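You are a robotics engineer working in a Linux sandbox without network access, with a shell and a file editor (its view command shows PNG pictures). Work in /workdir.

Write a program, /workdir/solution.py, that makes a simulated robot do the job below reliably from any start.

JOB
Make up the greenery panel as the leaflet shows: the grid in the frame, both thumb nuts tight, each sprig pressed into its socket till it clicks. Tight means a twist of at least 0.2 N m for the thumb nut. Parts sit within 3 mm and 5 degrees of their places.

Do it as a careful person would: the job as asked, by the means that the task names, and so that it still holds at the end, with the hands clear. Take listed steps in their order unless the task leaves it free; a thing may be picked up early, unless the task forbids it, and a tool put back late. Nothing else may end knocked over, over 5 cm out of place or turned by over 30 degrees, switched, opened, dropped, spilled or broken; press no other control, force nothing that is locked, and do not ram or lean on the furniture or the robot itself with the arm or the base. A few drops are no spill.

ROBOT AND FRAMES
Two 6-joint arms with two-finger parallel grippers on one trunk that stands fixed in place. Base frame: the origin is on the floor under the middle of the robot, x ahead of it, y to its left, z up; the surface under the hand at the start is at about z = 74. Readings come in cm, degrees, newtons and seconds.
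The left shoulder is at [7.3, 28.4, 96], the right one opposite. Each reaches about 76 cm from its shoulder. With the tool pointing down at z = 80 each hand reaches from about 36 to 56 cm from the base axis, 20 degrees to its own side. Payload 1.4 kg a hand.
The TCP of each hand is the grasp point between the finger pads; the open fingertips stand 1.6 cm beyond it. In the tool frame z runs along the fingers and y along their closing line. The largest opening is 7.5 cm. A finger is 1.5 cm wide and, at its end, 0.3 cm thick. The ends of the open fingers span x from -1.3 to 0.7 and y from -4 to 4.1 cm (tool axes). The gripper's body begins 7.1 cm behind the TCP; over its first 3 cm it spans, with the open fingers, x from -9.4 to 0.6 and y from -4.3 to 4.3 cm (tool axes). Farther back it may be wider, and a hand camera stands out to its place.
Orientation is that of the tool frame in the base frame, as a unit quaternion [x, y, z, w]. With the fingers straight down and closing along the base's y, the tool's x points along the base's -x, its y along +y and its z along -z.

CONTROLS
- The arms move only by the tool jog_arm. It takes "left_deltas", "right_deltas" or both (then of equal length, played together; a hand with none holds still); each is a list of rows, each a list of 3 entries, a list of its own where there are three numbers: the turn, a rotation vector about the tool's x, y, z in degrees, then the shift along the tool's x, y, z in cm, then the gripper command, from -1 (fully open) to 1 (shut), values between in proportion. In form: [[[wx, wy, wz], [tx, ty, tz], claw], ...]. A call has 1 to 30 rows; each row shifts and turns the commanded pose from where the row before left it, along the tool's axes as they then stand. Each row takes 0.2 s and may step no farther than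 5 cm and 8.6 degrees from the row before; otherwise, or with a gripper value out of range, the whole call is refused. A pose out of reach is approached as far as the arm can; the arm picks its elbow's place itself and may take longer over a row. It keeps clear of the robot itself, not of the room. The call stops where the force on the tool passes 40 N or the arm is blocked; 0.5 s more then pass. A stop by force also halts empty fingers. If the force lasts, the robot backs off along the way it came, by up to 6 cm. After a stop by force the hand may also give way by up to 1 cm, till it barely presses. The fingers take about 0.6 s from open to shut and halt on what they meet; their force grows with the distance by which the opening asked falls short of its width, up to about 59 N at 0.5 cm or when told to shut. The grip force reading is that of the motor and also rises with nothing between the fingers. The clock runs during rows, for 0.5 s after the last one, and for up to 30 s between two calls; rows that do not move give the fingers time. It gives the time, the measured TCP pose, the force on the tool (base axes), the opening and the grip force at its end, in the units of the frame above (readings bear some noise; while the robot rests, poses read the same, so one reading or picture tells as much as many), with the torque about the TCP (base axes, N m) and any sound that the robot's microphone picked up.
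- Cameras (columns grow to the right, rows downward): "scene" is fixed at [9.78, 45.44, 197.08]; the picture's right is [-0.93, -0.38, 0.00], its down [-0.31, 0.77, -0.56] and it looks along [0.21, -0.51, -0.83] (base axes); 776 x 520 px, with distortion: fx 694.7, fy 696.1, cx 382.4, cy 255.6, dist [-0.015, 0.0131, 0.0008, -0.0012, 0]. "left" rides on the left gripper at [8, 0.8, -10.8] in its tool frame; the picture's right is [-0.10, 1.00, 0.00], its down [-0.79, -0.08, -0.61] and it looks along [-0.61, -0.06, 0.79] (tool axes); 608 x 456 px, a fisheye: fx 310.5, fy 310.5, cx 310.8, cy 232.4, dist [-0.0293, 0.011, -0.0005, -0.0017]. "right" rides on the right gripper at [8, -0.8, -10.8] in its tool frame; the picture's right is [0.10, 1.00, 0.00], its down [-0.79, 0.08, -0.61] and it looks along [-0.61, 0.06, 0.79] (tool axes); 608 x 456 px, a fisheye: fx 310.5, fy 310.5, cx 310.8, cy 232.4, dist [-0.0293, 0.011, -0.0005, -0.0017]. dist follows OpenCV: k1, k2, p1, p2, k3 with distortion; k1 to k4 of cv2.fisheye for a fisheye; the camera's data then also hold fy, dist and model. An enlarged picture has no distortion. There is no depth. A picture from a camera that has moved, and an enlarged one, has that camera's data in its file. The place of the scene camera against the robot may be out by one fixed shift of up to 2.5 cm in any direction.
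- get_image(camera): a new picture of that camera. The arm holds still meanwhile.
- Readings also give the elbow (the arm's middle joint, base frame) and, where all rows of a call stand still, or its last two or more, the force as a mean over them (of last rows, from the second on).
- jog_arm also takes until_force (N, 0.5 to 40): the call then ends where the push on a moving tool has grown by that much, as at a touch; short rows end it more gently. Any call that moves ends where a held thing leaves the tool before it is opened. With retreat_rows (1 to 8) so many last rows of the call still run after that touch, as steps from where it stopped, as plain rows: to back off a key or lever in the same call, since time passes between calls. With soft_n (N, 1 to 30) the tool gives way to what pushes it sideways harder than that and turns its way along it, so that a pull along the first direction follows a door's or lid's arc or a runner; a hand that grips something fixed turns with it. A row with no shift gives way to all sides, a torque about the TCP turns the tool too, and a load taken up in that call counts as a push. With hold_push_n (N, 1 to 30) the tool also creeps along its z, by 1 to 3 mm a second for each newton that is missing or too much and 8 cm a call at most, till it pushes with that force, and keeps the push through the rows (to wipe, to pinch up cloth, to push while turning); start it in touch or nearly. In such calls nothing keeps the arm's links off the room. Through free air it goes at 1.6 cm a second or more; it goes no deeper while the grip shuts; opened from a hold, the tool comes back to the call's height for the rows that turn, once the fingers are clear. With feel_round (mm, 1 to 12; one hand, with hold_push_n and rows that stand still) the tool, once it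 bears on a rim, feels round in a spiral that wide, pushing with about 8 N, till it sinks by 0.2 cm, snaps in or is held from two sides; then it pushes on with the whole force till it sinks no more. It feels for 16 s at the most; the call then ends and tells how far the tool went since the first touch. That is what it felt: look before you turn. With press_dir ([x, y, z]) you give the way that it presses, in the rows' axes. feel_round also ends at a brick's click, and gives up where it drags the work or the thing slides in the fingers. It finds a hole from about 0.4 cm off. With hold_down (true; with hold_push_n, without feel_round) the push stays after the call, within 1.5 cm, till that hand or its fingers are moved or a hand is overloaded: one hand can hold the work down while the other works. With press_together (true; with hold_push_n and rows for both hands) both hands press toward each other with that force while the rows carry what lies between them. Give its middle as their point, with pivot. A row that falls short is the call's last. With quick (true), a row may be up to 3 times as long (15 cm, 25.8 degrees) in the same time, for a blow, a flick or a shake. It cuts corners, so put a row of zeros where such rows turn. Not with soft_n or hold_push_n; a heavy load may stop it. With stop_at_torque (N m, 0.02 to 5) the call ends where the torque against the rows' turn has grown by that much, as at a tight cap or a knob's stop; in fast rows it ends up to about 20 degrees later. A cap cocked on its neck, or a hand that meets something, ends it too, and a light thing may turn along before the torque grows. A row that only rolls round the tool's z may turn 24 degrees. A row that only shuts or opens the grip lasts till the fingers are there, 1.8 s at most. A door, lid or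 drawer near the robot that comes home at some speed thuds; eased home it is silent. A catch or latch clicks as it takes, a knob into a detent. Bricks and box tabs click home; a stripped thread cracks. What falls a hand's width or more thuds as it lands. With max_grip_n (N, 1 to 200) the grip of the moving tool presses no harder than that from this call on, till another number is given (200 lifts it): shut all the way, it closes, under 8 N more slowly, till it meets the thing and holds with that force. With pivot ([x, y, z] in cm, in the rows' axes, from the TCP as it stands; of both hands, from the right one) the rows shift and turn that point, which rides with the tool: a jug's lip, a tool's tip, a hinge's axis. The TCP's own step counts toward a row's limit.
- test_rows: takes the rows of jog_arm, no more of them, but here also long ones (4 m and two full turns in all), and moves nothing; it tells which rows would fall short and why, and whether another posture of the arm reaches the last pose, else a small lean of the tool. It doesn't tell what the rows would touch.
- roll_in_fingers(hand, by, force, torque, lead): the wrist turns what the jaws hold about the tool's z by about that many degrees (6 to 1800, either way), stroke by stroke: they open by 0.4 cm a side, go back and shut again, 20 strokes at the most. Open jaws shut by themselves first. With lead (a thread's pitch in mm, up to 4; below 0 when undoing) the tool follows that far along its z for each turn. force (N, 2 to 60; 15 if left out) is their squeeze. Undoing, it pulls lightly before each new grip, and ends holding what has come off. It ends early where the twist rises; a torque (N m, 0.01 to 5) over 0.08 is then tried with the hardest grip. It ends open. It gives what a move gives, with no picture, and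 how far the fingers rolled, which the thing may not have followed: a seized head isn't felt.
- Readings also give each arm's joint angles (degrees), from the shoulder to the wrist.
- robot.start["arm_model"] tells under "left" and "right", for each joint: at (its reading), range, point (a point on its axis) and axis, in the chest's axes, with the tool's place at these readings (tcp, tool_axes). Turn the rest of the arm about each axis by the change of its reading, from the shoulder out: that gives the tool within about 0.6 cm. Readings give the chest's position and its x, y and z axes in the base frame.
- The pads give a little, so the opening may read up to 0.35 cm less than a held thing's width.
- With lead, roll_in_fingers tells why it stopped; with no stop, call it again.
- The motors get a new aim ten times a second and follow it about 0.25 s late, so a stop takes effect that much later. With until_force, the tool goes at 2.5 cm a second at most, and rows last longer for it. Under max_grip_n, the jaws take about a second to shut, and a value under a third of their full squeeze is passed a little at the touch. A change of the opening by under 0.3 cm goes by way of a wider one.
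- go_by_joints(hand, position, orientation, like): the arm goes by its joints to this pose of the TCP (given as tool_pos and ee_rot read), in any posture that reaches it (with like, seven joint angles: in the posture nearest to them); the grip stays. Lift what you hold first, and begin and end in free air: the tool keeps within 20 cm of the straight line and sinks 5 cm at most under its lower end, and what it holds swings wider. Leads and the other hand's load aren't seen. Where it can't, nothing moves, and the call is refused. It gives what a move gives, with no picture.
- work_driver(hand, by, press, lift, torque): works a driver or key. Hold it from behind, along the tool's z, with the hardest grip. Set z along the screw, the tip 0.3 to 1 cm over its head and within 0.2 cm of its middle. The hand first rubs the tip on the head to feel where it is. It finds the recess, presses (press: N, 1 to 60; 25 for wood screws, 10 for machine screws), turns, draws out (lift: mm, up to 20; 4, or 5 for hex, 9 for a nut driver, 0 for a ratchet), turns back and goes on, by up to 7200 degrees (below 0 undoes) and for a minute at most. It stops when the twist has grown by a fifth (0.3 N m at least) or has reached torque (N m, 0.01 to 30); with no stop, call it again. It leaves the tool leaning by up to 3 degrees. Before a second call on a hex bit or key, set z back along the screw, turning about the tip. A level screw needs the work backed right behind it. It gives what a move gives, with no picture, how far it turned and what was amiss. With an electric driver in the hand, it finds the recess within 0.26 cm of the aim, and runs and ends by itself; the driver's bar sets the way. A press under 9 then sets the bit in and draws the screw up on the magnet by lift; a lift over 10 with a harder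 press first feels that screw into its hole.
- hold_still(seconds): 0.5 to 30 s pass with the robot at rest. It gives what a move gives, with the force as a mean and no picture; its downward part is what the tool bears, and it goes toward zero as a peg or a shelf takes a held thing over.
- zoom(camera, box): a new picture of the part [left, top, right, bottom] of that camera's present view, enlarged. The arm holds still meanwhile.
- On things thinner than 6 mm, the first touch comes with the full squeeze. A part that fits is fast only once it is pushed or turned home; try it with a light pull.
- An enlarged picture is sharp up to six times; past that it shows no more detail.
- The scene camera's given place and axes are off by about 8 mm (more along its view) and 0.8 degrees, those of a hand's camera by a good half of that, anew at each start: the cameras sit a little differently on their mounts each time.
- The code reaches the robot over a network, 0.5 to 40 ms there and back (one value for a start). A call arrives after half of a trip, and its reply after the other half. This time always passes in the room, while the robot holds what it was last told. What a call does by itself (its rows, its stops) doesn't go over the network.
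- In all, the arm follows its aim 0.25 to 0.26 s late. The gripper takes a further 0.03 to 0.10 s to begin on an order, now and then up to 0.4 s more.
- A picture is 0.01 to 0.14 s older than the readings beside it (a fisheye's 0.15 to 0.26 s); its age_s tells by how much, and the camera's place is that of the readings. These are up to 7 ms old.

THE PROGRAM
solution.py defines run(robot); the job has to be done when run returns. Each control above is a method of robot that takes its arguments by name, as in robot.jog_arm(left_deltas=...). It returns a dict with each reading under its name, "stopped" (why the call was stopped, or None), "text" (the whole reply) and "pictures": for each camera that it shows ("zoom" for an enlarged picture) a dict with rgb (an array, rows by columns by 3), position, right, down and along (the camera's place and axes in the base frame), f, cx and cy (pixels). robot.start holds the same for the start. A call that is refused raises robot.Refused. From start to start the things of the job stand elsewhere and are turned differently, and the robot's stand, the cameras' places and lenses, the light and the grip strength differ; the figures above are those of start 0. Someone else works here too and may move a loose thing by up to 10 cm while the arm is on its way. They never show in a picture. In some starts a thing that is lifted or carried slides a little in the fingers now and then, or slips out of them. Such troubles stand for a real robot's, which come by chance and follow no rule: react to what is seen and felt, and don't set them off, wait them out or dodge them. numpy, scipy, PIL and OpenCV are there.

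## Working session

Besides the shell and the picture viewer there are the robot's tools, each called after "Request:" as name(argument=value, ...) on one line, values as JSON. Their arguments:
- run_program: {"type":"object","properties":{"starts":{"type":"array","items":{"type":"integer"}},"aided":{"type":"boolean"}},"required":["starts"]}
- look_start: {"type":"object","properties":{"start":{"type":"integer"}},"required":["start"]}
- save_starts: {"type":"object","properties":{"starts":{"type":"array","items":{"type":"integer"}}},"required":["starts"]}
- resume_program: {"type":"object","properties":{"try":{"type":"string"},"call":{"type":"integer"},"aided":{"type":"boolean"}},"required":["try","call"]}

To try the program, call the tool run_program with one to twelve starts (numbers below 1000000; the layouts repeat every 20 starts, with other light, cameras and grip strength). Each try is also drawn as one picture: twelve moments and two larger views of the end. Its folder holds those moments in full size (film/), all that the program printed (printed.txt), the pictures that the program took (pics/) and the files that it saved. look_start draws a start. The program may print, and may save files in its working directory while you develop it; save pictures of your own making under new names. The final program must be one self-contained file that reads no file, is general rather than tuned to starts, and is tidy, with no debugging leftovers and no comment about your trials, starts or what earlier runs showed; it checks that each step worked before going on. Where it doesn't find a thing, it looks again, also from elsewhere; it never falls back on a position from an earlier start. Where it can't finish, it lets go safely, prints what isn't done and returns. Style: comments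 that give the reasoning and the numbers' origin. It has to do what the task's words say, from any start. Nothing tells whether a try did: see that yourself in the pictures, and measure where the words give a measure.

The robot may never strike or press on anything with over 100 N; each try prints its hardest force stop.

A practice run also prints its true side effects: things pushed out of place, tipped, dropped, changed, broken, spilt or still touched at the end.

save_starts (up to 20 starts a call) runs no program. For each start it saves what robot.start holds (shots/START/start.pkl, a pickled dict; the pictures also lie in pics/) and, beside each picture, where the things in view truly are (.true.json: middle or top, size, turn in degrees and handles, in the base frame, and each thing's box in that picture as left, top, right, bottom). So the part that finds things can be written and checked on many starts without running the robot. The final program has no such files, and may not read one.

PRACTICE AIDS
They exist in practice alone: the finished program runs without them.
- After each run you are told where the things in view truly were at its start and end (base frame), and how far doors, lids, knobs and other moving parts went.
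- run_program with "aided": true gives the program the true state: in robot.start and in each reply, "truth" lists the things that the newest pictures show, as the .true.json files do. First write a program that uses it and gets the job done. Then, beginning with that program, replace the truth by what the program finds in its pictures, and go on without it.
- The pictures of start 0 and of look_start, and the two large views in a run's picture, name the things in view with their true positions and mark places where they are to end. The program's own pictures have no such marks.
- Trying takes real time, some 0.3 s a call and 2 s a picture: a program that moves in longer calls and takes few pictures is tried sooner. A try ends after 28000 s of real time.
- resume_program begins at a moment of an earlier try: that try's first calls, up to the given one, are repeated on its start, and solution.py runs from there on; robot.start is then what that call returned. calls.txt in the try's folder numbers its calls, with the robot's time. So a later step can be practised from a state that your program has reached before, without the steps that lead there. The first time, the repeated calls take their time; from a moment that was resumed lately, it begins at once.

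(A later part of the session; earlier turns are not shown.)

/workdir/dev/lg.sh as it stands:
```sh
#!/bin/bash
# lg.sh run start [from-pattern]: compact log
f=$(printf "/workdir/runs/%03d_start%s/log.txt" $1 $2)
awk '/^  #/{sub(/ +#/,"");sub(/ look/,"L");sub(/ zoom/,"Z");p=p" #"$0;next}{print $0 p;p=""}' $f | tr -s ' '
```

```bash
cd /workdir; dev/lg.sh 37 30 | sed -n '/== thumb nut 1/,$p' | grep -v '^study\|^stem' | head -100 | cut -c1-150
```

```text
== thumb nut 1 126.4 40.2
located thumb nut [30.35 1.42 75.28] [0. 0. 1.] 0.75 #109L #110Z #113L #114Z
plan 0.37 left [ 0.21 -0. 0.98]
take 0.98 [ 0.05 -0.02 0.04] #118Z
take 0.9 [ 0.01 -0.02 0.02] #121Z
gap 2.35 [-0.01 -0.02 0.78]
 inhand 36 0.86 [-0.02 0.94 0. -0.03 0.01 -0.06] #124Z
DROP [48.61 3.55 80.63]
TROUBLE dropped on purpose
== thumb nut 1 170.9 40.2
MOVED [48.6 3.45 75.4 ] [51.1 -0.05 76.3 ] #134L #135Z #138L #139Z
plan 0.75 left [ 0.41 -0. 0.91]
located thumb nut [51.38 1.74 77.46] [ 0.99 -0.03 0.13] 0.37 #142L #143Z #146L #147Z
plan 11.82 left [ 1. -0. -0.]
take 0.18 [-0.2 -0.1 -0.02] #151Z
located thumb nut [50.99 0.19 75.76] [-0.15 0.29 -0.94] 0.77 #155L #156Z #159L #160Z
plan 12.57 left [-0.91 -0. -0.41]
take 0.88 [-0.27 -0.1 -0.03] #164Z
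BLOCKED [ 0.75 -0.44 0.89] [0.4, 0.5, 6.2]
located thumb nut [50.83 0.01 75.95] [0. 0. 1.] 0.45 #170L #171Z #174L #175Z
plan 0.75 left [ 0.41 -0. 0.91]
take 0.49 [-0.22 -0.16 -0.04] #179Z
take 0.38 [ 0. -0.03 -0.01] #182Z
gap 2.27 [0.29 0.1 0.92]
 inhand 20 0.42 [-0.07 2.77 0. 0.06 0.02 0.04] #185Z
 inhand 7 0.26 [-0.02 -3.4 0. 0.07 0.01 0.08]
 inhand 13 0.54 [ 0.01 1.41 0. -0.02 -0.02 -0.19]
 inhand 14 0.4 [ 0. -4.03 0. -0.04 -0.01 -0.12]
 inhand 16 0.36 [-0.05 -0.24 0. 0.05 0.01 -0.01]
 inhand 20 0.4 [-0.01 -8.3 0. 0.1 0.01 0.06]
 inhand 22 0.44 [ 0.01 -0.12 0. -0.14 -0.03 -0.25]
 inhand 17 0.33 [-0. -6.69 0. -0.2 0. -0.01]
 OTHER 13 0.54 31.36
 inhand 22 0.44 [-0.13 1.86 0. 0.01 0.01 0.02] #188Z
 inhand 14 0.58 [ 0.03 -0.86 0. -0.1 -0.02 -0.04]
 inhand 22 0.69 [-0.01 3.58 0. -0.13 -0.02 -0.06]
 inhand 21 0.58 [ 0.01 -6.35 0. -0.12 -0.02 -0.13]
 inhand 15 0.35 [-0. -8.36 0. -0.04 -0.01 -0.11]
 inhand 20 0.4 [ -0.03 -11.09 0. 0.05 0. -0.01]
 inhand 22 0.44 [ 0. -2.01 0. -0.22 -0.03 -0.25]
 inhand 18 0.36 [-0.01 -4.2 0. -0.29 -0.02 -0.09]
 OTHER 22 0.69 28.28
 grid 399 0.61 [ 0.05 -0. 0.48 -0.13 0.14 -0.05] #189L
 sunk [ 0.17 -0.16 -0.79] [-0.4, 1.6, 7.6]
TROUBLE the nut went down beside its stud
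lay 0.11 [48. 17. 75.4] [-0. -0. 1.]
== thumb nut 1 267.8 40.2
located thumb nut [ 35.47 -13.35 75.41] [0. 0. 1.] 0.92 #225L #226Z #229L #230Z
plan 1.01 left [ 0.41 -0. 0.91]
take 0.81 [-0.17 0.02 -0.03] #234Z
take 0.88 [-0.19 -0.03 -0.13] #236Z
gap 2.43 [0.06 0.03 0.71]
 inhand 33 0.77 [ 0.03 -1.65 0. -0.34 0.01 -0.24] #241Z
 inhand 37 0.82 [-0.02 2.34 0. -0. 0.01 -0.05] #244Z
 grid 206 0.42 [ 0.02 0. 0.35 -0.12 0.13 -0.01] #245L
 sunk [ 0.03 -0.04 -0.52] [-0.5, 0.2, 6.3]
checkpoint 4 call 261
== thumb nut 2 310.1 40.2
located thumb nut [47.85 16.6 74.69] [0. 0. 1.] 0.81 #277L #278Z #281L #282Z
plan 10.29 left [ 0.74 -0. 0.67]
take 0.33 [-0.03 0.01 0.06] #287Z
located thumb nut [47.69 16.1 75.85] [0. 0. 1.] 0.35 #291L #292Z #296L #297Z
plan 2.25 left [ 0.74 -0. 0.67]
located thumb nut [47.85 16.65 74.63] [ 0.09 0.99 -0.11] 0.67 #300L #301Z #305L #306Z
plan 19.56 left [ 0.91 -0. 0.41]
take 0.39 [ 0.11 0.23 -0.01] #311Z
take 0.46 [-0.01 0.12 0. ] #313Z
gap 2.24 [-0.37 0.19 1.5 ]
 inhand 14 0.27 [-0.01 3.51 0. 0.03 -0. 0. ] #319Z
 inhand 32 0.8 [ 0.02 -11.85 0. 0.04 -0.03 0.42]
 inhand 21 0.44 [ 0.03 -2.37 0. 0.05 -0.01 -0.04]
 inhand 21 0.4 [ 0.03 -7.55 0. 0.02 -0.02 0.02]
 inhand 19 0.38 [0. 7.6 0. 0.01 0.02 0.08]
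 inhand 19 0.38 [-0. -4.55 0. -0.05 0.01 0.19]
 inhand 22 0.49 [-0. 5.46 0. 0.19 -0.02 0.34]
 inhand 26 0.68 [-0. -4.97 0. 0.07 -0.02 0.51]
 OTHER 32 0.8 60.36
lay 0.09 [48. 17. 75.4] [-0. 0. 1.]
DROP [46. 16.42 81.32]
TROUBLE dropped on purpose
== thumb nut 2 397.4 40.2
MOVED [46.39 15.91 75.4 ] [45.89 26.41 75.4 ] #329L #330Z #333L #334Z
plan 2.59 left [ 0.74 -0. 0.67]
located thumb nut [46.26 26.61 75.18] [-0.91 -0.2 0.35] 0.67 #337L #338Z #342L #343Z
plan 9.84 left [-0.31 -0. 0.95]
take 0.77 [-0.12 -0.06 -0.05] #347Z
take 0.82 [-0.17 0.07 -0.17] #349Z
gap 2.24 [0.32 0.02 0.98]
 inhand 22 0.92 [ 0.01 0.6 0. -0.12 0.02 -0.1 ] #354Z
lay 0.17 [48. 17. 75.4] [0. 0. 1.]
located thumb nut [48. 16.7 75.21] [0. 0. 1.] 0.8 #371L #372Z #375L #376Z
plan 3.64 left [ 0.74 -0. 0.67]
take 0.93 [-0.02 0.07 0.06] #380Z
take 0.7 [ 0.02 0.14 -0.13] #382Z
gap 2.38 [0.13 0.01 0.83]
 inhand 29 0.54 [-0.02 2.52 0. -0.13 0.01 -0.02] #386Z
 inhand 16 0.47 [ 0. 0.13 0. 0.01 -0.01 0.05]
 inhand 14 0.34 [ 0. -2.58 0. 0.03 -0.01 0.14]
 inhand 32 0.65 [ 0. 7.04 0. -0.1 0. -0.16]
 inhand 38 0.7 [-0.07 5.04 0. -0.15 0.01 0.04]
```

```bash
cd /workdir; wc -l src/*.py; cat src/90_job.py
```

```text
   116 src/10_core.py
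    44 src/20_parts.py
   113 src/30_kin.py
   161 src/40_pic.py
   343 src/50_fit.py
   243 src/60_arm.py
   185 src/70_world.py
   184 src/80_cell.py
   420 src/85_handle.py
   321 src/90_job.py
  2130 total
# ---------------------------------------------------------------------------
# The job
# ---------------------------------------------------------------------------

PINCH = np.array([0.0, 0.0, 1.0])      # the middle of the fingertips' flat ends, in the tool frame
GRID_MANNER = Manner(PINCH, 3.0, 4.0, (0,), range(0, 50, 10), 0)
GRID_POINTS = lattice(np.linspace(-12.7, 12.7, 9), np.linspace(-8, 8, 6), [0])
TIGHT = 0.38                           # N m: the 0.2 asked, and what friction may add to the reading


def pinch(heading, lean, foot):
    """Poses in which the fingertips hold an upright round thing and end level with its point foot."""
    R = hand_axes(heading, lean)
    drop = np.maximum(0.7 * sind(lean), -0.45 * sind(lean)) + 0.6 * cosd(lean)
    return pose(R, foot + np.multiply.outer(drop, UP) - R @ PINCH)


class Job(Handler):
    def __init__(self, robot):
        super().__init__(robot)
        self.studied, self.nuts = set(), {}
        self.layer = None          # the arm that is calibrated on the frame and lays the grid

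    def steps(self):
        """The leaflet's steps in their order."""
        yield "finding the parts", self.survey
        yield "the grid in the frame", self.seat_grid
        for number in range(NUT.count):
            yield f"{NUT.name} {number + 1}", partial(self.fasten, number)
        for kind in PLANTING:
            for number in range(kind.count):
                yield f"{kind.name} {number + 1}", partial(self.plant, kind)

    def do(self):
        steps = list(self.steps())
        while steps and self.attempt(*steps[0], 6):
            del steps[0]
            checkpoint(self, len(steps))
        if self.busy:
            self.attempt("drawing back", partial(self.rest, self.busy), 3)
        print("Not done: " + ", ".join(name for name, _ in steps) if steps else "The panel is made up.")

    def attempt(self, name, step, times):
        for _ in range(times):
            try:
                log('==', name, self.arms[0].reply['time_s'], self.arms[1].reply['time_s'])
                step()
                return True
            except (Trouble, self.robot.Refused) as trouble:
                print(f"{name}: {trouble}")
                log('TROUBLE', trouble)
                self.let_go()
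        return False

    def let_go(self):
        """Empty the hand safely after a step has gone wrong."""
        arm = self.busy
        for _ in range(2):
            with suppress(Trouble, self.robot.Refused):
                if self.held:
                    self.check_grip()
                    self.lay_down()
        if arm and arm.claw == 1:
            with suppress(Trouble):
                if arm.gap > 0.5:      # there is no better place for it than right below
                    arm.lower(raised(arm.T, TABLE + 2 - arm.T[2, 3]), 6)
            thing = self.held
            self.release(arm, manner(thing.kind) if thing else GRID_MANNER._replace(opening=max(arm.gap + 1.2, 3)))
            if thing:
                thing.centre[2], thing.axis, self.lost = TABLE + thing.kind.height, UP, thing

    # -- The grid -----------------------------------------------------------

    def plan_grid(self, grid):
        """The arm, its pose on one of the grid's sockets, and the grid's pose in the frame."""
        index, heading, lean = lattice(range(len(SOCKETS)), HEADINGS, GRID_MANNER.leans).T
        sockets = SOCKETS[index.astype(int)]
        poses = pinch(heading, lean, np.column_stack([sockets, np.full(len(index), BAR + 0.2)]))
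        # Best is a grip at the middle, where the grid hangs level, with an eye to either side of the camera.
        awkward = lean / 15 + norm(sockets) / 2 + np.abs(cosd(heading))
        plans = []
        for arm, turn in itertools.product(self.arms, (0, 180)):
            seat = flat_pose(0, 0, turn, FRAME_FLOOR)
            cost = awkward + sum(self.cost(arm, T @ poses, GRID_MANNER.opening) for T in (grid, self.frame.T @ seat))
            plans.append((cost.min() + 2 * (arm is not self.layer), arm, poses[cost.argmin()], seat))
        cost, *plan = min(plans, key=lambda plan: plan[0])
        if np.isinf(cost):
            raise Trouble("the grid is out of reach")
        return plan

    def locate_grid(self, arm, near):
        """The grid's pose, looked for near a pose and then everywhere."""
        arm.set_gap(FULL_GAP)
        for look in (lambda: self.views(arm, near[:3, 3], 27, 2), self.look_round):
            for pic in look():
                guesses = [near] + [match_from_above(pic, Grid, TABLE + z) for z in (0, FRAME_RIM)]
                fits = [fit for fit in (fit_panel(pic, Grid, guess) for guess in guesses) if fit]
                if fits:
                    return max(fits, key=lambda fit: fit.count).T
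        raise Trouble("the grid is nowhere to be seen")

    def is_seated(self, grid):
        """Both eyes are round their studs and down on the back board; on a stud's top one is 1.8 cm higher."""
        eyes = np.abs(apply(inv(self.frame.T) @ grid, [[STUD_X, 0, 0], [-STUD_X, 0, 0]]))
        log('eyes', eyes.ravel())
        return bool(np.all(np.abs(eyes - [STUD_X, 0, FRAME_FLOOR]) < [0.7, 0.7, 0.45]))

    def seat_grid(self):
        for _ in range(4):
            self.loose_grid = self.locate_grid(self.layer or self.plan_grid(self.loose_grid)[0], self.loose_grid)
            if self.is_seated(self.loose_grid):
                self.grid = Panel(Grid, self.loose_grid, TABLE + FRAME_FLOOR)
                return
            arm, grip, seat = self.plan_grid(self.loose_grid)
            if arm is not self.layer:
                self.calibrate(arm, self.frame, 27, (-15, 0, 15, 30, 45))
                self.layer = arm
            if self.take_grid(arm, grip):
                self.lay_grid(arm, inv(grip), seat)
        raise Trouble("the grid does not go down over the studs")

    def take_grid(self, arm, grip):
        arm.set_gap(GRID_MANNER.opening)
        self.travel(arm, raised(self.loose_grid @ grip, 5))
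        for height in (1.8, 0):
            fit = fit_panel(arm.look(), Grid, self.loose_grid)
            if not fit:
                return False
            self.loose_grid = fit.T
            arm.settle(raised(fit.T @ grip, height))
        arm.shut(200)
        if arm.gap < SOCKET_RADIUS:
            raise Trouble("the fingers missed the grid")
        arm.move_by(3 * UP, 0.7)
        arm.pause()
        return True

    def lay_grid(self, arm, in_hand, seat):
        """Carry the held grid to the frame and lower its eyes over the studs."""

        def held(pics):
            fit = fit_near(pics, Grid, arm.T @ in_hand, (4, 4), 0.5, 0.5, (1.0, 0.6, 0.35, 0.2, 0.12))
            log('held', fit.count, fit.support, fit.x)
            if arm.gap < SOCKET_RADIUS or fit.support < 0.35:
                raise Trouble("the grid slipped in the fingers")
            return inv(arm.T) @ fit.T

        in_hand, frame = held([arm.look()]), self.frame.T
        try:
            self.draw_out(arm, apply(arm.T @ in_hand, GRID_POINTS))
            self.travel(arm, raised(frame @ seat @ inv(in_hand), 3.2), apply(in_hand, GRID_POINTS))
            for attempt in range(8):
                zooms = [arm.zoom(apply(frame, [x, 0, STUD_TOP]), 3) for x in (STUD_X, -STUD_X)]
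                in_hand = held([arm.look(), *zooms])
                # Two lines of sight fix the studs' place; their direction is known from the whole frame.
                fit = fit_near(zooms, Studs, self.frame.T, (0, 0.1), 0.3, 0, (0.7, 0.4, 0.2, 0.1))
                log('studs', fit.count, fit.support, fit.x)
                if fit.support > 0.3:
                    frame = fit.T
                home = frame @ seat @ inv(in_hand)
                arm.settle(raised(home, STUD_TOP - FRAME_FLOOR + 0.3), 0.06, 0.25)
                log('settled', rotvec((arm.T @ inv(home))[:3, :3]), (arm.T - home)[:3, 3])
                # Every other look only brings the eyes close over the studs.
                if attempt % 2 and arm.feel_down(raised(home, -0.2)) < 0.6:
                    break
        finally:
            self.loose_grid = arm.T @ in_hand
        log('left', (arm.T - home)[:3, 3], arm.value('wrist_force'), arm.reply['stopped'])
        self.release(arm, GRID_MANNER)

    def draw_out(self, arm, points):
        """Bring the held grid out from under the robot's base plate, by the shortest way that leaves it room."""
        if self.room.top(points).max() >= PLATE_TOP:
            ways = lattice(range(-14, 15), range(-14, 15), [0])
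            moved = points + ways[:, None]
            clash = np.maximum(self.skyline(moved, 0.5) - moved[..., 2], 0).max(1).reshape(29, 29)
            arm.move_by(ways[np.argmin(5 * ndimage.maximum_filter(clash, 3).ravel() + norm(ways))])

    def study(self, arm):
        """Calibrate an arm on the seated grid before it first works there."""
        if arm not in self.studied:
            self.calibrate(arm, self.grid, 24, (0, 15, 30))
            self.studied.add(arm)

    def on_grid(self, arm, zoom, point):
        """Where a point of the seated grid lies, as the hand's camera sees it now."""
        fit = fit_near([arm.look(), zoom], Grid, self.grid.T, (0.15, 0.3), 0.2, 0.06, (0.5, 0.3, 0.2, 0.12))
        log(' grid', fit.count, fit.support, fit.x)
        return apply(fit.T, point)

    # -- The nuts -----------------------------------------------------------

    def fasten(self, number):
        """Most parts lie to the right, so the stud farther from there gets the first choice of nuts."""
        x = sorted((STUD_X, -STUD_X), key=lambda x: -norm(apply(self.grid.T, [x, 0, 0]) - shoulder("right")))[number]
        if x not in self.nuts:
            self.nuts[x] = self.set_nut(x)
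        self.tighten(x)
        # The frame has a little play between its stops, and turning the nut may have moved it.
        self.grid, self.studied = Panel(Grid, self.grid.T, self.grid.z), set()

    def set_nut(self, x):
        """Put a nut on a stud, where it sinks by 0.38 cm before its thread begins."""
        top = [x, 0, STUD_TOP - FRAME_FLOOR]
        self.fetch(NUT, apply(self.grid.T, top))
        arm, nut = self.busy, self.held
        stud = self.mate(apply(self.grid.T, top), lambda zoom, _: self.on_grid(arm, zoom, top), 0.24)
        if apply(arm.T @ self.in_hand, -NUT.height * UP)[2] < stud[2] - 0.75:
            arm.move_by(2 * UP, 0.5)
            raise Trouble("the nut went down beside its stud")
        self.release(arm, NUT_MANNER._replace(hover=0))
        nut.fitted, nut.axis, nut.centre = True, UP, stud + (EYE_TOP + NUT.height - top[2]) * UP
        return nut

    def stroke(self, arm, nut):
        """The hand poses of the longest clockwise stroke round a nut.

        At a lean of 12 degrees the wrist stays nearly over the nut; more lean reaches farther.
        """
        offset, strokes = nut.centre - shoulder(arm.hand), [(-np.inf, [])]
        headings = atan2d(offset[1], offset[0]) + np.arange(104, -105, -8)
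        for lean in (12, 0, 20, 28, 36):
            poses = pinch(headings, np.full(len(headings), lean), nut.centre - 0.4 * UP)
            runs, count = ndimage.label(self.cost(arm, raised(poses, 1), NUT_MANNER.opening, nut) < 2.5)
            strokes += [(np.sum(runs == run) - abs(lean - 12) / 4, poses[runs == run]) for run in range(1, count + 1)]
        return max(strokes, key=lambda stroke: stroke[0])[1]

    def tighten(self, x):
        """Run the nut down stroke by stroke (6.3 turns), then twist it tight in small steps."""
        nut = self.nuts[x]
        arm = max(self.arms, key=lambda arm: len(self.stroke(arm, nut)) * (1.5 if arm is self.busy else 1))
        self.study(arm)
        stroke = self.stroke(arm, nut)
        if len(stroke) < 6:
            raise Trouble("there is no room to turn the nut")
        log('stroke', len(stroke), stroke[0][:3, 2])

        def grip_afresh(force):
            arm.set_gap(NUT_MANNER.opening)
            arm.follow(stroke[norm((stroke - arm.T)[:, :3, 1]).argmin()::-1], 4.5, 8.5)
            arm.settle(stroke[0], 0.2)
            arm.shut(force)
            if arm.gap < NUT.radius:
                self.nuts.pop(x).fitted = False
                raise Trouble("the nut is not on its stud")

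        if norm(arm.T[:3, 3] - nut.centre) > 2.5:
            self.travel(arm, raised(stroke[0], 2.5))
        turned = 0
        while turned < 4500:
            grip_afresh(30)
            # The hand sinks by 0.1 cm in a stroke, so the nut is pressed lightly into its thread.
            arm.follow(shift(np.linspace(ZERO, -0.1 * UP, len(stroke) - 1)) @ stroke[1:], 4.5, 8.5, stop_at_torque=0.25)
            turned += 8 * (len(stroke) - 1)
            log(' turned', turned, arm.value('wrist_force'), arm.value('moment')[2], arm.gap, bool(arm.reply['stopped']))
            if arm.reply["stopped"] or turned > 2600:
                grip_afresh(200)
                if self.twist(arm, nut):
                    break
        else:
            raise Trouble("the nut does not get tight")
        self.release(arm, NUT_MANNER)
        if turned < 2000 and not self.is_down(arm, x):
            raise Trouble("the nut is not down on the grid")

    def is_down(self, arm, x):
        """Whether a nut is seen to lie on its eye; at the start of its thread it is 0.63 cm higher."""
        zoom = arm.zoom(self.nuts[x].centre, 4)
        seat = shift(self.on_grid(arm, zoom, [x, 0, EYE_TOP + NUT.height]))
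        fit = fit_near([zoom], Nut, seat, (1, 0), 0.01, 0.5, (0.6, 0.3, 0.2))
        log('nut', fit.support, fit.x)
        return fit.support > 0.35 and fit.x[5] < 0.45

    @staticmethod
    def twist(arm, nut):
        """Turn by 2 degrees at a time; True once the nut has twice in a row stood up to TIGHT."""
        step = pose(about(2, -2), nut.centre) @ shift(-nut.centre)
        torques = [0]
        for _ in range(18):
            arm.move(step @ arm.T)
            torques.append(arm.value("moment")[2])
            if min(torques[-2:]) > TIGHT:
                break
        log('twist', torques)
        return min(torques[-2:]) > TIGHT

    # -- The sprigs ---------------------------------------------------------

    def plant(self, kind):
        """Fit a sprig into the farthest free socket for its kind, so that none is later in the hand's way."""
        tops = [np.array([*xy, SOCKET_TOP]) for xy in PLANTING[kind]]
        free = [top for top in tops if not any(thing.fitted and norm((thing.centre - apply(self.grid.T, top))[:2]) < 2
                                               for thing in self.things)]
        top = max(free, key=lambda top: norm(apply(self.grid.T, top) - shoulder("right")))
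        self.fetch(kind, apply(self.grid.T, top))
        arm, sprig = self.busy, self.held

        def find_socket(zoom, near):
            fit = fit_near([zoom], Socket, shift(near), (0, 0), 0.25, 0.04, (0.5, 0.3, 0.15, 0.1))
            log(' socket', fit.count, fit.support, fit.x[3:])
            return fit.T[:3, 3] if fit.support > 0.35 else near

        arm.heard = ""
        for _ in range(2):         # it may have gone down beside the socket
            socket = self.mate(apply(self.grid.T, top), find_socket, 0.5)
            tip = apply(arm.T @ self.in_hand, Stem.TIP)
            home = self.upright(arm.T[:3, :3], [*tip[:2], socket[2] - STEM_LENGTH])
            if "snap" not in arm.heard:
                arm.ease_down(raised(home, -0.6), 18)     # it clicks at about 7 N, more if the stem rubs
            log(' press', (arm.T - home)[:3, 3], rotvec((inv(home) @ arm.T)[:3, :3]), int(lean_of(home)), arm.value('wrist_force'), arm.heard)
            if "snap" in arm.heard:
                break
            arm.move_by(3.5 * UP, 0.5)
        else:
            raise Trouble(f"the {kind.name} does not click")
        sprig.fitted = True
        self.release(arm, SPRIG_MANNER._replace(opening=5.2))


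def run(robot):
    Job(robot).do()
```

```bash
cd /workdir; cat src/85_handle.py
```

```text
# ---------------------------------------------------------------------------
# Handling nuts and sprigs
# ---------------------------------------------------------------------------

# How each is handled: where its head's middle lies in the tool frame, the jaws' opening before
# the grip, how far the hand hovers from it, the tilts at which it may be left on the table, and
# the hand's leans for fitting it. Only from 20 degrees on does the camera see a sprig's stem.
Manner = namedtuple("Manner", "hold opening hover rests leans best_lean")
NUT_MANNER = Manner(np.array([0.05, 0, 0.85]), 3.6, 2.5, (0, 20, 90, 110), range(-36, 50, 12), 12)
SPRIG_MANNER = Manner(np.array([-0.3, 0, 0.3]), 5.6, 4.5, (56, 66, 90, 100, 136), range(20, 70, 8), 28)
SQUEEZE = 40                       # N; neither part is harmed, and a ball turns less in a firm grip
REGRIP = 7                         # the cost of laying a thing down and taking it again

# A way to take a thing; grip is the hand's pose in the thing's frame.
Plan = namedtuple("Plan", "cost arm thing grip")


def manner(kind):
    return NUT_MANNER if kind == NUT else SPRIG_MANNER


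def grips(kind, leans, sides):
    """Hand poses round a thing in its own frame, a row of all headings for each lean and sideways tilt."""
    lean, side, heading = lattice(leans, [0] if kind == NUT else sides, HEADINGS).T.reshape(3, -1, len(HEADINGS))
    R = about(2, heading) @ about(0, side) @ hand_axes(0, lean)
    return pose(R, -R @ manner(kind).hold)


def lean_of(poses):
    return atan2d(-poses[..., 2, 0], -poses[..., 2, 2])


def awkwardness(kind, poses):
    """A cost for hand poses on an upright thing that stray from the best lean or tilt sideways."""
    return np.abs(lean_of(poses) - manner(kind).best_lean) / 16 + 5 * np.abs(poses[..., 2, 1])


def backed(T, distance):
    """Tool poses drawn back as steeply upward as the fingers can slide past what lies between them."""
    return shift(distance * unit(UP - T[..., 2:3, 1] * T[..., :3, 1])) @ T


def resting_height(kind, tilt):
    """How high the head's middle is when a thing at this tilt touches the table."""
    if kind == NUT:
        head, foot_radius = 0.6 * abs(cosd(tilt)) + kind.radius * sind(tilt), NECK_RADIUS
    else:
        head, foot_radius = WHITE.radius, STEM_RADIUS
    return max(head, kind.height * cosd(tilt) + foot_radius * sind(tilt))


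def least_tilt(kind, grips):
    """How nearly upright a thing in these grips can be laid down. At the table the hand can lean from -26 to 50."""
    rests, lean = np.array([*manner(kind).rests, 180]), lean_of(grips)
    return rests[np.searchsorted(rests, np.abs(lean - np.clip(lean, -26, 50)))] - rests[0]


class Handler(Cell):
    held = in_hand = None          # the nut or sprig in the busy hand, and its pose in the tool frame
    lost = None                    # one that has just left the fingers

    # -- Finding ------------------------------------------------------------

    def recognise(self, pics, thing, within, least=LIKELY):
        """Put a thing where the pictures show one of its kind that no other accounts for."""
        others = [other.centre for other in self.things if other is not thing]
        found = [(score - 0.02 * min(norm(place - thing.centre), 8), place)
                 for score, place in find_heads(pics, thing.kind, np.maximum(thing.centre[:2] - within, WORK_LOW),
                                                np.minimum(thing.centre[:2] + within, WORK_HIGH))
                 if score > least and all(norm(place - other) > 2.8 for other in others)]
        if found:
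            thing.centre = max(found, key=lambda candidate: candidate[0])[1]
        return bool(found)

    def search(self, thing):
        if not self.recognise(self.look_round(), thing, np.inf):
            self.things.remove(thing)
            raise Trouble(f"a {thing.kind.name} is nowhere to be seen")

    def locate(self, arm, thing):
        """Measure a loose thing's place and axis in close views; False if it was elsewhere."""
        expected = thing.centre
        arm.set_gap(FULL_GAP)
        views = ((pic, arm.zoom(expected, 6)) for pic in self.views(arm, expected, 19, 4, (0, 15, 30, 45)))
        first = list(itertools.islice(views, 2))
        pics, zooms = [view[0] for view in first], [view[1] for view in first]
        if not self.recognise(pics, thing, 13):
            self.search(thing)
            return False
        for other in self.things:      # someone may have moved a neighbour, by up to 10 cm
            if not other.fitted and 0 < norm(other.centre - thing.centre) < 16:
                if head_scores(pics, other.kind, other.centre[None])[0] < 0.2:
                    self.recognise(pics, other, 11, CERTAIN)
        if norm((thing.centre - expected)[:2]) > 2.2:
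            log('MOVED', expected, thing.centre)
            if thing.kind != NUT:
                self.halt(arm, thing)
            return False
        if thing.kind == NUT:
            fit = self.measure_nut(zooms, thing.centre)
        else:
            fit = self.measure_sprig(zooms, thing.kind, thing.centre)
            if fit.T[2, 2] < cosd(10):     # a fallen one's stem has to be seen from several sides
                fit = self.measure_sprig(zooms + [view[1] for view in views], thing.kind, fit.T[:3, 3])
        thing.centre, thing.axis = fit.T[:3, 3], UP if fit.T[2, 2] > cosd(10) else fit.T[:3, 2]
        log('located', thing.kind.name, thing.centre, thing.axis, fit.support)
        return fit.support > 0.35

    def halt(self, arm, thing):
        """Watch a sprig that has moved. If it is rolling, stop it between the fingers: by itself it hardly slows."""
        G = grips(thing.kind, (10, 28, 46), [0]).reshape(-1, 4, 4)
        speed = ZERO
        for _ in range(6):
            poses = shift(thing.centre + 4 * speed) @ G       # about 4 s pass till the fingers can close there
            cost = self.cost(arm, raised(poses, 6), FULL_GAP, thing) + norm(norm((G - arm.T)[:, :3, :3]))
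            cost += np.minimum(self.cost(arm, poses, FULL_GAP, thing), 4)
            if cost.min() > 10:
                return
            self.travel(arm, raised(poses[cost.argmin()], 6))
            sightings = [self.spot(arm, thing), self.spot(arm, thing)]
            if None in sightings:
                return
            (before, then), (place, now) = sightings
            speed = (place - before) / (now - then)
            log('speed', speed, place)
            if norm(speed) < 0.12:
                return
            T = shift(place + 2 * speed) @ G[cost.argmin()]
            if norm((T - arm.T)[:2, 3]) < 4 and self.cost(arm, T[None], FULL_GAP, thing)[0] < 6:
                arm.follow([raised(T, 4), T])
                arm.shut(SQUEEZE)
                log('HALTED', arm.gap)
                thing.centre, speed = apply(arm.T, SPRIG_MANNER.hold), ZERO
                self.set_free(arm, thing.kind)

    def spot(self, arm, thing):
        """Where a sprig is if it lies on the table, and the time; None if the camera does not show it."""
        arm.pause(3)
        pic = arm.look()
        if not self.recognise([pic], thing, 9):
            return None
        guess = shift(pic.on_plane(pic.project(thing.centre), TABLE + WHITE.radius))
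        return fit_near([pic], Head(thing.kind), guess, (0, 0), 1, 0, (0.9, 0.6, 0.5)).T[:3, 3], arm.reply["time_s"]

    @staticmethod
    def measure_nut(zooms, centre):
        axes = [UP, -UP, *(about(2, HEADINGS[::3]) @ [1, 0, 0])]
        return max((fit_near(zooms, Nut, pose(swing(UP, axis), centre), (10, 0), 1, 1, (1.0, 0.6, 0.3, 0.2))
                    for axis in axes), key=lambda fit: fit.support + 0.1 * fit.T[2, 2])

    @staticmethod
    def measure_sprig(zooms, kind, centre):
        head = fit_near(zooms, Head(kind), shift(centre), (0, 0), 1, 1, (1.2, 0.8, 0.6))
        centre = head.T[:3, 3]
        scores = stem_scores(zooms, kind, centre) + 0.05 * DIRECTIONS[:, 2]
        log('stem', scores[0], scores.max(), DIRECTIONS[scores.argmax()])
        scores[0] = max(scores[0], 0) + 0.35      # most stand upright, and the holder hides the stem
        scores[centre[2] - kind.height * DIRECTIONS[:, 2] < TABLE - 0.8] = -np.inf
        axis = DIRECTIONS[scores.argmax()]
        if axis[2] > cosd(10):
            return head
        head = fit_near(zooms, Head(kind), pose(swing(UP, axis), centre), (0, 0), 1, 1, (0.8, 0.6))
        stem = fit_stem(zooms, kind, head.T[:3, 3], scores)
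        log('stem fit', stem.count, stem.support, stem.T[:3, 2], stem.x[3:])
        return stem if stem.support > 0.4 and stem.count > 30 else head

    # -- Choosing a grip ----------------------------------------------------

    def grip_cost(self, arm, poses, thing):
        """The cost of hand poses on a thing, with the way to and from them."""
        how = manner(thing.kind)
        return np.maximum(*(self.cost(arm, backed(poses, d), how.opening, thing) for d in (0, how.hover / 2)))

    def fitting_cost(self, arm, poses, thing, foot):
        """The cost of hand poses that hold a thing with its foot on a stud or socket."""
        sunk, leans = raised(poses, 0 if thing.kind == NUT else -STEM_LENGTH), manner(thing.kind).leans
        beyond = np.abs(lean_of(poses) - np.clip(lean_of(poses), leans[0] - 4, leans[-1] + 4))
        return self.grip_cost(arm, sunk, thing) + 6 * self.hidden(arm, poses, foot) + awkwardness(thing.kind, poses) + beyond

    def plan(self, thing, foot):
        """The best way to take a thing whose foot is to go to a point.

        Where no grip suits both ends, one is chosen from which it can be laid down more handily.
        """
        how, goal, plans = manner(thing.kind), shift(foot + thing.kind.height * UP), []
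        G = grips(thing.kind, how.leans, np.arange(-45, 50, 15))
        for arm in self.arms:
            cost = self.grip_cost(arm, thing.T @ G, thing) + self.hidden(arm, thing.T @ G, thing.centre)
            able = np.isfinite(cost.min(1))
            if able.any():
                cost[able] += self.fitting_cost(arm, goal @ G[able], thing, foot).min(1)[:, None]
                plans.append(Plan(cost.min(), arm, thing, G.reshape(-1, 4, 4)[cost.argmin()]))
        G = grips(thing.kind, np.arange(-150, 210, 12), (-30, -15, 0, 15, 30))
        for arm in self.arms if all(plan.cost > REGRIP for plan in plans) else ():
            cost = (self.grip_cost(arm, thing.T @ G, thing) + awkwardness(thing.kind, G) / 4
                    + least_tilt(thing.kind, G) / 25 + REGRIP)
            plans.append(Plan(cost.min(), arm, thing, G.reshape(-1, 4, 4)[cost.argmin()]))
        return min(plans, key=lambda plan: (plan.cost + (plan.arm is not self.busy),
                                            norm(thing.centre - shoulder(plan.arm.hand))))

    # -- Taking, carrying and laying down -----------------------------------

    def fetch(self, kind, foot):
        """End with a thing of this kind in a hand that can bring its foot to the point."""
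        loose = [thing for thing in self.things if thing.kind == kind and not thing.fitted]
        if self.lost in loose:     # it may be rolling away
            loose, self.lost = [self.lost], None
        if not loose:
            loose = [Thing(kind, foot)]
            self.things += loose
            self.search(*loose)
        plan = min((self.plan(thing, foot) for thing in loose), key=lambda plan: plan.cost)
        for _ in range(5):
            self.pick_up(plan, foot)
            if self.fitting_pose(foot)[0] < 12:
                return
            self.lay_down()
            plan = self.plan(plan.thing, foot)
        raise Trouble(f"no good grip on a {kind.name} was found")

    def pick_up(self, plan, foot):
        thing = plan.thing
        for _ in range(8):
            arm = plan.arm
            self.study(arm)
            found = self.locate(arm, thing)
            plan = self.plan(thing, foot)
            log('plan', plan.cost, plan.arm.hand, -plan.grip[2, :3])
            if found and np.isinf(plan.cost):
                raise Trouble(f"a {thing.kind.name} is out of reach")
            neighbour = found and self.in_the_way(plan)
            if neighbour:
                log('ASIDE', neighbour.kind.name, neighbour.centre)
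                self.pick_up(self.plan(neighbour, foot), foot)
                self.lay_down()
            elif found and plan.arm is arm and self.take(plan):
                self.inspect()
                return
        raise Trouble(f"a {thing.kind.name} could not be gripped")

    def in_the_way(self, plan):
        """A standing sprig that the hand or a lower thing would brush: toppled, it may roll off the table."""
        thing = plan.thing
        hand = apply(thing.T @ plan.grip, hand_points(plan.arm.hand, manner(thing.kind).opening)[0])
        for other in self.things:
            if not other.fitted and other.kind != NUT and other.centre[2] > max(thing.centre[2] + 0.8, TABLE + 3):
                gaps = [norm(centre - other.centre) - radius - 0.4 for centre, radius in thing.balls()]
                if min(*gaps, norm(hand - other.centre).min()) < other.kind.radius + 0.3:
                    return other
        return None

    def take(self, plan):
        """Grip a thing and lift it; False if it is no longer where it was seen."""
        arm, thing, how = plan.arm, plan.thing, manner(plan.thing.kind)
        shape, reaches = (Nut, (0.6, 0.3, 0.2)) if thing.kind == NUT else (Head(thing.kind), (0.9, 0.6, 0.5))
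        arm.set_gap(how.opening)
        self.travel(arm, backed(thing.T @ plan.grip, how.hover))
        for hovering in (True, False):     # a look from just above it, and one when it is between the fingers
            fit = fit_near([arm.zoom(thing.centre, 4.5)], shape, thing.T, (0, 0), 0.25, 0.15, reaches)
            log('take', fit.support, fit.x[3:])
            if fit.support > 0.35:
                thing.centre = fit.T[:3, 3]
            elif hovering:
                return False
            T = thing.T @ plan.grip
            T = raised(T, max(0, TABLE + 0.2 - apply(T, hand_points(arm.hand, how.opening)[0])[:, 2].min()))
            if not arm.settle(T):
                self.blocked.append(T)
                arm.move(backed(T, how.hover))
                return False
        arm.shut(SQUEEZE)
        log('gap', arm.gap, apply(inv(arm.T), thing.centre))
        if arm.gap < 1.3 * thing.kind.radius:
            self.release(arm, how)
            return False
        self.things.remove(thing)
        self.held, self.in_hand = thing, inv(arm.T) @ thing.T
        self.in_hand[1, 3] = 0     # the jaws centre it
        arm.move_by(3 * UP, 0.7)
        return True

    def release(self, arm, how):
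        """Open the jaws and draw the hand back; what it held is noted where it is left."""
        if self.held:
            T = arm.T @ self.in_hand
            self.held.centre, self.held.axis = T[:3, 3], T[:3, 2]
            self.things.append(self.held)
            self.held = None
        arm.set_gap(how.opening)
        arm.move(backed(arm.T, how.hover))

    def check_grip(self):
        if self.busy.gap < 1.3 * self.held.kind.radius:
            raise Trouble(f"a {self.held.kind.name} slipped out of the fingers")

    def inspect(self):
        """Measure how the held thing lies in the hand, as it may have slid; gives the picture."""
        self.check_grip()
        arm, kind, T = self.busy, self.held.kind, self.busy.T
        pic = arm.zoom(apply(T @ self.in_hand, -1.4 * UP), kind.radius + 2.3)

        def fit_in_hand(shape, spread, reaches, turn=0):
            H = pose(about(1, turn) @ self.in_hand[:3, :3], self.in_hand[:3, 3])
            fit = Fit([pic], shape, lambda x: T @ pose(rot(x[:3]) @ H[:3, :3], H[:3, 3] + x[3:]), spread, reaches)
            log(' inhand', fit.count, fit.support, fit.x)
            return fit

        if kind == NUT:
            fit = fit_in_hand(Nut, [1, 6, 0, 0.2, 0.1, 0.2], (0.6, 0.3, 0.2, 0.12))
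            others = (fit_in_hand(Nut, [1, 12, 0, 0.4, 0.1, 0.4], (1.2, 0.6, 0.3, 0.2, 0.12), turn)
                      for turn in range(-45, 50, 15))
        else:
            head = fit_in_hand(Head(kind), [0, 0, 0, 0.3, 0.01, 0.3], (0.9, 0.6, 0.5))
            if head.support > 0.3:
                self.in_hand = inv(T) @ head.T
            # The leaves leave the head's middle in doubt by 0.1 cm, which must not be taken for a tilt.
            fit = fit_in_hand(Stem(kind), [4, 2, 4, 0.12, 0.06, 0.12], (0.5, 0.4, 0.25, 0.15, 0.1))
            centre = apply(T, self.in_hand[:3, 3])
            others = (fit_stem([pic], kind, centre, stem_scores([pic], kind, centre) + 0.1 * DIRECTIONS @ axis)
                      for axis in [fit.T[:3, 2]])
        if fit.support < (0.7 if kind == NUT else 0.55):      # it is not as it seemed: look for it all round
            other = max(others, key=lambda other: other.support)
            log(' OTHER', other.count, other.support, angle_between(other.T[:3, 2], fit.T[:3, 2]))
            if other.support > fit.support + 0.1 and other.count > fit.count:
                fit = other
        if fit.support > 0.4 and fit.count >= 12:
            self.in_hand = inv(T) @ fit.T
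        return pic

    def upright(self, R, foot):
        """The hand pose nearest to the axes R that stands the held thing upright on a point."""
        R = swing(R @ self.in_hand[:3, 2], UP) @ R
        return pose(R, foot - R @ apply(self.in_hand, -self.held.kind.height * UP))

    def fitting_pose(self, foot):
        """The cheapest hand pose that stands the held thing on a stud or socket, after its cost."""
        poses = pose(about(2, HEADINGS), foot) @ self.upright(self.busy.T[:3, :3], ZERO)
        cost = self.fitting_cost(self.busy, poses, self.held, foot) - self.busy.margin(poses) / 50
        return cost.min(), poses[cost.argmin()]

    def carry(self, goal):
        kind = self.held.kind
        self.travel(self.busy, goal, apply(self.in_hand, [-kind.height * UP, *kind.radius * DIRECTIONS[::100]]))
        self.check_grip()

    def mate(self, target, find, depth):
        """Bring the held thing's foot onto a stud or into a socket, till it has sunk by depth.

        That needs it within 0.2 cm, so find(picture, target) measures the target in the same
        picture as the thing. Gives the target as last measured.
        """
        arm = self.busy
        self.carry(raised(self.fitting_pose(target)[1], 0.9))
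        for _ in range(5):
            target = find(self.inspect(), target)
            T = self.upright(arm.T[:3, :3], target)
            sight = unit(target - (T @ arm.errors.mount())[:3, 3])
            T = shift(-0.06 * unit(sight * [1, 1, 0])) @ T      # as it lands it skids away from the camera
            arm.settle(raised(T, 0.55))
            arm.ease_down(raised(T, -0.9), 7)
            log(' sunk', (arm.T - T)[:3, 3], arm.value('wrist_force'))
            height = arm.T[2, 3] - T[2, 3]
            if height > -depth:
                arm.feel_round(2)
                log(' felt', (arm.T - T)[:3, 3], arm.value('wrist_force'))
            self.check_grip()
            if T[2, 3] - arm.T[2, 3] > depth:
                return target
            # If it met the rim early, its foot is farther from the camera than it seemed. 0.1 cm is the hand's give.
            self.in_hand[:3, 3] += np.clip((height + 0.1) / -sight[2], -0.4, 0.4) * sight @ T[:3, :3]
            log(' RIM', height)
            arm.move_by(1.2 * UP)
            arm.pause()
        raise Trouble(f"the {self.held.kind.name} does not go into place")

    def free_spots(self, arm):
        """Places on the table with room all round that are handy for the arm, 4 cm or more apart."""
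        spots, space = self.room.cells[::4, ::4].reshape(-1, 3), self.room.elbow_room[::4, ::4].ravel()
        for other in self.things:
            space = np.minimum(space, norm(spots[:, :2] - other.centre[:2]) - other.kind.radius)
        merit = (np.minimum(space, 8) - np.maximum(np.abs(norm((spots - shoulder(arm.hand))[:, :2]) - 38) - 8, 0) / 3
                 - norm(spots - self.grid.T[:3, 3]) / 30)
        for _ in range(5):
            best = merit.argmax()
            yield spots[best], space[best]
            merit[norm(spots - spots[best]) < 3.9] = -np.inf

    def lay_down(self):
        """Lay the held thing on a free part of the table, so that it is easy to take again.

        A sprig that rests on its stem can only roll round the tip, within 6.5 cm of that.
        """
        arm, thing, how = self.busy, self.held, manner(self.held.kind)
        on_panel = raised(self.grid.T, STUD_TOP + thing.kind.height) @ grips(thing.kind, [28], [0])
        handicaps = {taker: min(self.cost(taker, on_panel, how.opening).min(), 3) for taker in self.arms}
        turns, options = about(2, HEADINGS[::2]), []
        for (spot, space), tilt in itertools.product(self.free_spots(arm), how.rests):
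            overhang = thing.kind.height * sind(tilt) if tilt < 90 else 0
            lying = pose(turns, spot) @ pose(about(1, tilt), [overhang, 0, resting_height(thing.kind, tilt)])
            poses = lying[:, None] @ pose(turns, ZERO) @ inv(self.in_hand)
            next_grips = lying @ grips(thing.kind, [tilt - 26], [0])[0, len(HEADINGS) // 2]
            again = np.min([self.grip_cost(taker, next_grips, thing) + more for taker, more in handicaps.items()], 0)
            cost = (self.grip_cost(arm, poses, thing) + tilt / 6 + 3 * np.abs(poses[..., 2, 1])
                    + np.minimum(again, 8)[:, None] + 2 * max(7 - space, 0))
            options.append((cost.min(), poses.reshape(-1, 4, 4)[cost.argmin()]))
        cost, T = min(options, key=lambda option: option[0])
        log('lay', cost, (T @ self.in_hand)[:3, 3], (T @ self.in_hand)[:3, 2])
        if np.isinf(cost):
            raise Trouble(f"there is no place to lay the {thing.kind.name} down")
        self.carry(raised(T, 0.8))
        arm.ease_down(raised(T, -0.7), 4)
        self.set_free(arm, thing.kind)

    def set_free(self, arm, kind):
        """Let go of a thing on the table; the barely opened fingers first stop any rolling."""
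        for play in (0.6, 2.6):
            arm.set_gap(2 * kind.radius + play)
        self.release(arm, manner(kind)._replace(opening=arm.gap))
```

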